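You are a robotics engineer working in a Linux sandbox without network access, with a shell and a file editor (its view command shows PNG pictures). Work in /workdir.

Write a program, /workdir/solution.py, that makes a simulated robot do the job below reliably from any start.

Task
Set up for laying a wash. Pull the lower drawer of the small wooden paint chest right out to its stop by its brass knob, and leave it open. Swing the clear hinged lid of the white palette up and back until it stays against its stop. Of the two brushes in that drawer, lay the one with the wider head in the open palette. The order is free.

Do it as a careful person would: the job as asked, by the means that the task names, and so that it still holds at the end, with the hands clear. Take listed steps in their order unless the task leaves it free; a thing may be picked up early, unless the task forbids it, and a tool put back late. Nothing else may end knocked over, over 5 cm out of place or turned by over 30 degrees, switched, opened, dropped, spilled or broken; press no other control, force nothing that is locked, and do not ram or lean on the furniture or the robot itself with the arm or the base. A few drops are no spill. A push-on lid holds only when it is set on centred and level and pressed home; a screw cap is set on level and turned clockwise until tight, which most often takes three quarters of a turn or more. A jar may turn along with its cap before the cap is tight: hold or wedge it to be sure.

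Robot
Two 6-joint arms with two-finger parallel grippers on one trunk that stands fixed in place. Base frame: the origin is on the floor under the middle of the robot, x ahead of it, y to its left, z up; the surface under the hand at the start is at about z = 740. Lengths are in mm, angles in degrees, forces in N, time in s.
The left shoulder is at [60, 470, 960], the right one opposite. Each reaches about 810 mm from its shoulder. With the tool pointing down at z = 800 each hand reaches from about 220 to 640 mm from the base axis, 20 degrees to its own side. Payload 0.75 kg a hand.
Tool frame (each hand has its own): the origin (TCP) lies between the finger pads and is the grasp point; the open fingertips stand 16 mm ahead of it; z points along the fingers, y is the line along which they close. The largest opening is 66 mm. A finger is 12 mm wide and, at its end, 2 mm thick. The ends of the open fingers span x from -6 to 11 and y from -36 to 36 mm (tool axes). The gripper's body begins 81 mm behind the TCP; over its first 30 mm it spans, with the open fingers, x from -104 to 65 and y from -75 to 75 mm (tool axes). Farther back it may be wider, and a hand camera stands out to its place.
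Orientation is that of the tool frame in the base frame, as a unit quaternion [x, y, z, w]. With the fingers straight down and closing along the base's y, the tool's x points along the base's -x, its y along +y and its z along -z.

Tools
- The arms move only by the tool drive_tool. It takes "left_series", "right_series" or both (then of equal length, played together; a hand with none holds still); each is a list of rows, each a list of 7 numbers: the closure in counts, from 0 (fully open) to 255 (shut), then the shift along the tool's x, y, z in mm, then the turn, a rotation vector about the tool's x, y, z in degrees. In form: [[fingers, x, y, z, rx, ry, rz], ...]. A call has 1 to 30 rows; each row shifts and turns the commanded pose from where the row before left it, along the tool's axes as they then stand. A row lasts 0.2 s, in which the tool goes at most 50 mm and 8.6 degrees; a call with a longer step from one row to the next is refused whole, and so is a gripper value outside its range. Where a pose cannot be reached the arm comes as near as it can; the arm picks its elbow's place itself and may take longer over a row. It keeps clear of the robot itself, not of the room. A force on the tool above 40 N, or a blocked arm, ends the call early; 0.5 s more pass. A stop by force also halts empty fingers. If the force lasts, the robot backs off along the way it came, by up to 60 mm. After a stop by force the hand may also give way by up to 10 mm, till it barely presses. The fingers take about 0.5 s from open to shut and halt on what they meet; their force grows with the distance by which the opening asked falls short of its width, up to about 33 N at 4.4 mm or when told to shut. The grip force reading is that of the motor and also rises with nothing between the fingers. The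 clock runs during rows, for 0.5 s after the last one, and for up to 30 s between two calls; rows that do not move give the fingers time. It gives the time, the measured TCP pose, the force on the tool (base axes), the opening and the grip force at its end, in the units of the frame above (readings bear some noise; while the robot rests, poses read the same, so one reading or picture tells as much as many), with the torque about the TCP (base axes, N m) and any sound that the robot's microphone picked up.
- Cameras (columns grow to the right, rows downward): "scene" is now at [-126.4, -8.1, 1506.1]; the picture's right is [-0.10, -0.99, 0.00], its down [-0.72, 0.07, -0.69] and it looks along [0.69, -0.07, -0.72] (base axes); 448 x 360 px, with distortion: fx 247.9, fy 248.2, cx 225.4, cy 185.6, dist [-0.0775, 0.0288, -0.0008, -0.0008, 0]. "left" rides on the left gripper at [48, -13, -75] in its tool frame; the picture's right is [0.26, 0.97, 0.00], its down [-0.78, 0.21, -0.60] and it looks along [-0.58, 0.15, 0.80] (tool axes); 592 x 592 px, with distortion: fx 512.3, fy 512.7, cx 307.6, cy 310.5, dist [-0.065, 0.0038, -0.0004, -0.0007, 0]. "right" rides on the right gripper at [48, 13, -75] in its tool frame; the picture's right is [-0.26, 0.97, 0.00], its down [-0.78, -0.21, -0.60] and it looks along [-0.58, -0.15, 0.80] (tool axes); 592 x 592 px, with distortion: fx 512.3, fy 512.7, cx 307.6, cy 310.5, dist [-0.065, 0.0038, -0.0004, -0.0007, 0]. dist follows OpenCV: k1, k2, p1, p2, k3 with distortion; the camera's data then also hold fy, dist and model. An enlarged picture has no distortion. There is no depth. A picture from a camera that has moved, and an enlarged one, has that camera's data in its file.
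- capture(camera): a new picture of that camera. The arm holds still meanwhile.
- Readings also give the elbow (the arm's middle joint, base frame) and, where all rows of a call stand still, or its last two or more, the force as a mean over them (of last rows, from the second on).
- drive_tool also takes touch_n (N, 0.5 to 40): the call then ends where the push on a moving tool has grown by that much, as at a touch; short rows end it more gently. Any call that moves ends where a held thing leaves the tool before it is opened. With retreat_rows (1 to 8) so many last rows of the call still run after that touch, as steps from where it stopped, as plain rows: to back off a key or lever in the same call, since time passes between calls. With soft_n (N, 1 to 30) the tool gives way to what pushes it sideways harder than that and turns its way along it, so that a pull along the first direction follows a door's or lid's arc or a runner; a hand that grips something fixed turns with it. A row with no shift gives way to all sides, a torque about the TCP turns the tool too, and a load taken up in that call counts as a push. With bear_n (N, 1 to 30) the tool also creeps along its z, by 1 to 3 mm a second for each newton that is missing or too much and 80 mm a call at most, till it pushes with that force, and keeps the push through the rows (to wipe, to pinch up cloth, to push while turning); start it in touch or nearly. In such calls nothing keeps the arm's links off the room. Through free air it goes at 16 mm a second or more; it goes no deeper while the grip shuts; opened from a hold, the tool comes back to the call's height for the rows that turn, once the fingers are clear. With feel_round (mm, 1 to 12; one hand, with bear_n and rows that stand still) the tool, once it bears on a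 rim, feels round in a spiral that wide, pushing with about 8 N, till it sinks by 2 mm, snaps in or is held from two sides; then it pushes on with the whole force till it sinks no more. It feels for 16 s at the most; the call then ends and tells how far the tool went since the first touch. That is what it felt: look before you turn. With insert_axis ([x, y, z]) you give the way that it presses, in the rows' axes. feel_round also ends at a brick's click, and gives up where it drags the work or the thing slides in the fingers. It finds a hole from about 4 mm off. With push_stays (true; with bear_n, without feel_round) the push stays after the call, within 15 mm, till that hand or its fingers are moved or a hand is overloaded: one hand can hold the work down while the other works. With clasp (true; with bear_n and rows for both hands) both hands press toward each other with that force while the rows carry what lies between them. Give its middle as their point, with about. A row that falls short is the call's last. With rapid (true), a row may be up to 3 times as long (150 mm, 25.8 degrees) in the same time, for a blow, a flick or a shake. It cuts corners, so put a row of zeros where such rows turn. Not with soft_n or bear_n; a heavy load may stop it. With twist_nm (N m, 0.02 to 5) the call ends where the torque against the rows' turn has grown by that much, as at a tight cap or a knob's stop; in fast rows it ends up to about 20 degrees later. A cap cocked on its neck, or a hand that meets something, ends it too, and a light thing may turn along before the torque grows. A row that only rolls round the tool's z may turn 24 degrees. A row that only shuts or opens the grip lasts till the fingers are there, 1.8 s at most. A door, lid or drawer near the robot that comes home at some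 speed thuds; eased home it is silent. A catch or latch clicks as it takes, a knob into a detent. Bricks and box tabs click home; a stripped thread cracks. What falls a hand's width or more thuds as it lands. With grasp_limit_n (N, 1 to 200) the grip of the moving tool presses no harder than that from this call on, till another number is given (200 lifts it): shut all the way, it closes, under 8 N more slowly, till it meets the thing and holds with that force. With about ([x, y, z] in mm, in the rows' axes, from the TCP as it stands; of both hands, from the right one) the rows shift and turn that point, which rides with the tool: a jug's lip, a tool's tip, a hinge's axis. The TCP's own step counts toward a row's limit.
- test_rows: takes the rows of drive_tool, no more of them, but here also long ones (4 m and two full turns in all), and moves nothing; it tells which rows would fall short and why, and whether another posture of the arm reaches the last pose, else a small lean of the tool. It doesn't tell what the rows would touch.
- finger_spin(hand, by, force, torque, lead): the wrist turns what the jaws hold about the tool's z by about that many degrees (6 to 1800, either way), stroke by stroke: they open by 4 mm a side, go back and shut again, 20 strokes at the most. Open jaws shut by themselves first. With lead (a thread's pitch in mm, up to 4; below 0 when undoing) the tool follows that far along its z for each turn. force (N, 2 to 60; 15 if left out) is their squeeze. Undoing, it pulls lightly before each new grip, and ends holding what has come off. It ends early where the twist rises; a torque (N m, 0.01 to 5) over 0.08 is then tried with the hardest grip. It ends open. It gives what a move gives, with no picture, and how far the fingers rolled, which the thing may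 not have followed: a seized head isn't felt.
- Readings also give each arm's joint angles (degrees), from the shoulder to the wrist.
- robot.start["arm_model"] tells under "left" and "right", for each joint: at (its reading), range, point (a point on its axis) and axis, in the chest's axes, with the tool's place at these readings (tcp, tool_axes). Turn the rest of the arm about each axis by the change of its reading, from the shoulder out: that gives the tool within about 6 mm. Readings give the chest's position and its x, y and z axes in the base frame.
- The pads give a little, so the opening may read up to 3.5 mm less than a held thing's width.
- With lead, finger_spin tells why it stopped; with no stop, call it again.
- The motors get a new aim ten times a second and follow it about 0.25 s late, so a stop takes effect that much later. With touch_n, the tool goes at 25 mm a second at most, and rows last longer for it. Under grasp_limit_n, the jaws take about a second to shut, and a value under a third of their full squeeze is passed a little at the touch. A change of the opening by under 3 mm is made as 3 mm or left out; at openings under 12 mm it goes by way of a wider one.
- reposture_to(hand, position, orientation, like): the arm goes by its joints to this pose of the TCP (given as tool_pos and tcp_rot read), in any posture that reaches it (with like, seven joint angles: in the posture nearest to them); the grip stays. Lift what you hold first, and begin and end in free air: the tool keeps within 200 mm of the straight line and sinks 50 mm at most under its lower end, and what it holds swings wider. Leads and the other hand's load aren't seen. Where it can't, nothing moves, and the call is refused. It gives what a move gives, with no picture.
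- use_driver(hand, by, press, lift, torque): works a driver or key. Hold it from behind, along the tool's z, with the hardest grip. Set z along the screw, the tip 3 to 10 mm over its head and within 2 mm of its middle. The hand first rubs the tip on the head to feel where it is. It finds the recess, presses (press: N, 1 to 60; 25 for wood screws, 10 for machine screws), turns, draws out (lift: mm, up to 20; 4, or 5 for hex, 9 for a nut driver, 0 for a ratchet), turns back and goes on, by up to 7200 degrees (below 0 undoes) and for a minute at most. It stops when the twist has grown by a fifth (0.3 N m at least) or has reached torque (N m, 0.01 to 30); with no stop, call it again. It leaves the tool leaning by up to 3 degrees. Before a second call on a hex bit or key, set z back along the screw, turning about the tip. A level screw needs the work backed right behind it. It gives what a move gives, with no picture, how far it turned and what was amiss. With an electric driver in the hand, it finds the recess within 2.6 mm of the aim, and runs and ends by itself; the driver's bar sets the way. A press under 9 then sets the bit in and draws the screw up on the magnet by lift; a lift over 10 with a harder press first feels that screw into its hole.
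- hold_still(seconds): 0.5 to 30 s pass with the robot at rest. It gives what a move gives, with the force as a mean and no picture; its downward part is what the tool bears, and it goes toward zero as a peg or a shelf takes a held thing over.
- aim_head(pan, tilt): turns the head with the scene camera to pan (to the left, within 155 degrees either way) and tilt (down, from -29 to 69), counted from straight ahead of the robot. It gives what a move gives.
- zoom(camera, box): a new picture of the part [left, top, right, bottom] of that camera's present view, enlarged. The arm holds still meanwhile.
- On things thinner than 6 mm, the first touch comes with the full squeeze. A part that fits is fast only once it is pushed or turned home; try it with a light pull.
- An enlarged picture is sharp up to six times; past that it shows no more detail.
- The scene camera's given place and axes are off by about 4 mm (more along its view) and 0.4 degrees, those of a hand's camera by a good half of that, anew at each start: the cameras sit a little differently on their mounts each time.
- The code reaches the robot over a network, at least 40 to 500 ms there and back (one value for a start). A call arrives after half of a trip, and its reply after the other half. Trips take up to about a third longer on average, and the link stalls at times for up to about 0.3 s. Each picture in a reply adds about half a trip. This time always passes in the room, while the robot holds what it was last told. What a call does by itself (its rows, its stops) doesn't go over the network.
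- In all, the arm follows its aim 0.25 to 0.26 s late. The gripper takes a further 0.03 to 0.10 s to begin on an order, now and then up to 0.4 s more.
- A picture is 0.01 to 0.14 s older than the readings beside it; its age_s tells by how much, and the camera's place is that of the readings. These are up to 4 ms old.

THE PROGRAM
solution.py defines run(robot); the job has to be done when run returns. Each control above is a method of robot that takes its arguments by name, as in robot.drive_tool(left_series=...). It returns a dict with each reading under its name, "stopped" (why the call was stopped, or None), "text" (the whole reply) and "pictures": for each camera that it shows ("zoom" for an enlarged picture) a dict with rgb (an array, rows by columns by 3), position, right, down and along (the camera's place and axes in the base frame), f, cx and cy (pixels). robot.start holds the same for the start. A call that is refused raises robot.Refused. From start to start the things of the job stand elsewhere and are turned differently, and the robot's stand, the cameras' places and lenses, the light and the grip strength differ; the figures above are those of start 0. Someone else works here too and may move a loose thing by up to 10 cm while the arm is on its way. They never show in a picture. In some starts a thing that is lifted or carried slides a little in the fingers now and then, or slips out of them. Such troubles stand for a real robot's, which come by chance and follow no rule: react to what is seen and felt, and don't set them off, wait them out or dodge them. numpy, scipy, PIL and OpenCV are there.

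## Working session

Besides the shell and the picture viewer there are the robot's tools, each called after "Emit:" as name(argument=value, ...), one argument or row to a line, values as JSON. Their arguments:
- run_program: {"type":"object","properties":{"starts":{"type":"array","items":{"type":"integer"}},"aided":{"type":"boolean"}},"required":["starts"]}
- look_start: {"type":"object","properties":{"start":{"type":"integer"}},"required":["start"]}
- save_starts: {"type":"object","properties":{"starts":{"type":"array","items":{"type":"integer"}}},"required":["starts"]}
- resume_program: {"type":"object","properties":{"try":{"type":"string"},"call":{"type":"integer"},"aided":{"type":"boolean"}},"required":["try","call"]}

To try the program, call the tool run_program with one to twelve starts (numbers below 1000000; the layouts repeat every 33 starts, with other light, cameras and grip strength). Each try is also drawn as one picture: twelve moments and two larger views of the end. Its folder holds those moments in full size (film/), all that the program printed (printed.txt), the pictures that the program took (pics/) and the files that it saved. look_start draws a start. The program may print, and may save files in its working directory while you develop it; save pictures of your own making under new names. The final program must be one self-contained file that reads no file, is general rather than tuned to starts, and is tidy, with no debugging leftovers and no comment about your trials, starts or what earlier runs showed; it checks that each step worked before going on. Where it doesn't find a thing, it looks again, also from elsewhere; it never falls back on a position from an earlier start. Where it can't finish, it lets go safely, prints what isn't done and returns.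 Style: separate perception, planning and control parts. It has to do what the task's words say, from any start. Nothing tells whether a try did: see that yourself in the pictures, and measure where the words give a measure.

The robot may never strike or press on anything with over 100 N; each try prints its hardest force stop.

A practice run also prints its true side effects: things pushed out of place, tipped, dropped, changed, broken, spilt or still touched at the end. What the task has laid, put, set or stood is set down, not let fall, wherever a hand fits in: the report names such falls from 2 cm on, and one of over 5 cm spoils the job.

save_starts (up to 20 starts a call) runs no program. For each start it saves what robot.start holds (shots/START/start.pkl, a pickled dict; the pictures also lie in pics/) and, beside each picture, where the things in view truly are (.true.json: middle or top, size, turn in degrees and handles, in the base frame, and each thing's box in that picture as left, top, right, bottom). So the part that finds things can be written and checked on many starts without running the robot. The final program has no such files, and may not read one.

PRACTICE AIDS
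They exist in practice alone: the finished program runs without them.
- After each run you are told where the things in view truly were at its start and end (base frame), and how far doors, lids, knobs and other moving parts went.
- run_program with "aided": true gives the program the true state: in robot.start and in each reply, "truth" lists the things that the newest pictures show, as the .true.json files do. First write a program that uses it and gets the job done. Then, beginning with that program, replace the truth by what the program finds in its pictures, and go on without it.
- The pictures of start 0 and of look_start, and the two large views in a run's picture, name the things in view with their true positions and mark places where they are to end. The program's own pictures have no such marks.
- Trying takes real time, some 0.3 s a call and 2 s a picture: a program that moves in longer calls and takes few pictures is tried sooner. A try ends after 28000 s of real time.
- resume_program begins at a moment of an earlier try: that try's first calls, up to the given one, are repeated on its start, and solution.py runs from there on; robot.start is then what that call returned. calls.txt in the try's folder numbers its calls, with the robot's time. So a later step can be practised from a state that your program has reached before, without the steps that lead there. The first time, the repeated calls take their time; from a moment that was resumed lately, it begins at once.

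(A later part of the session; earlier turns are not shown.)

View /tmp/m.png

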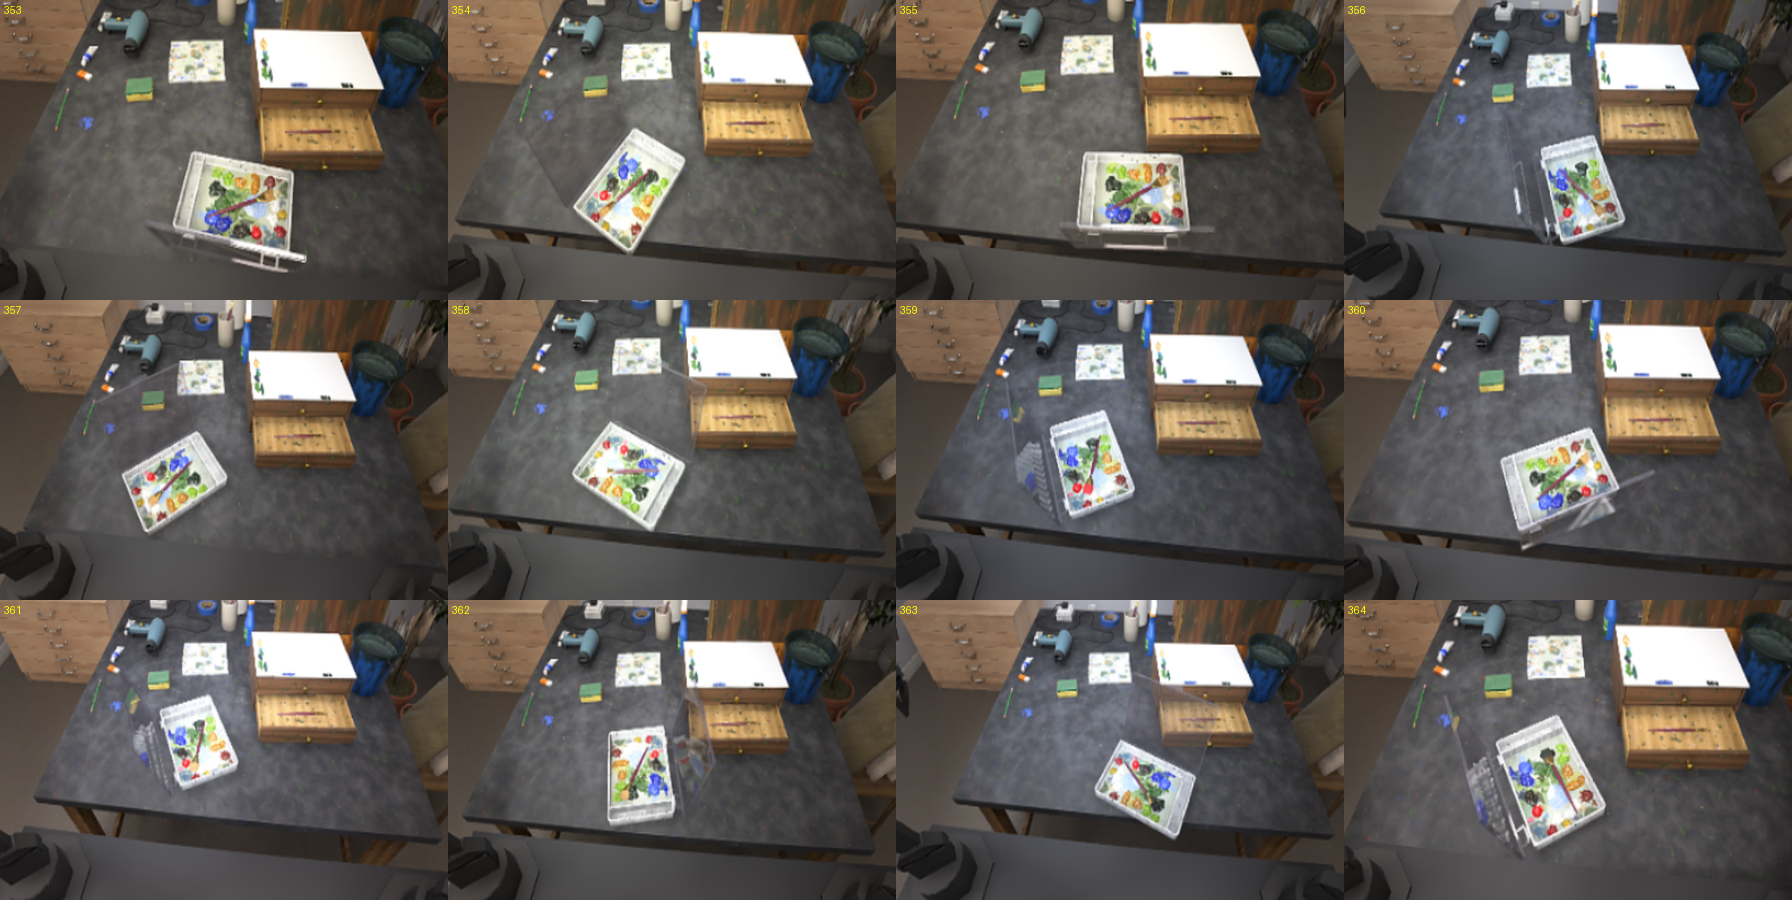

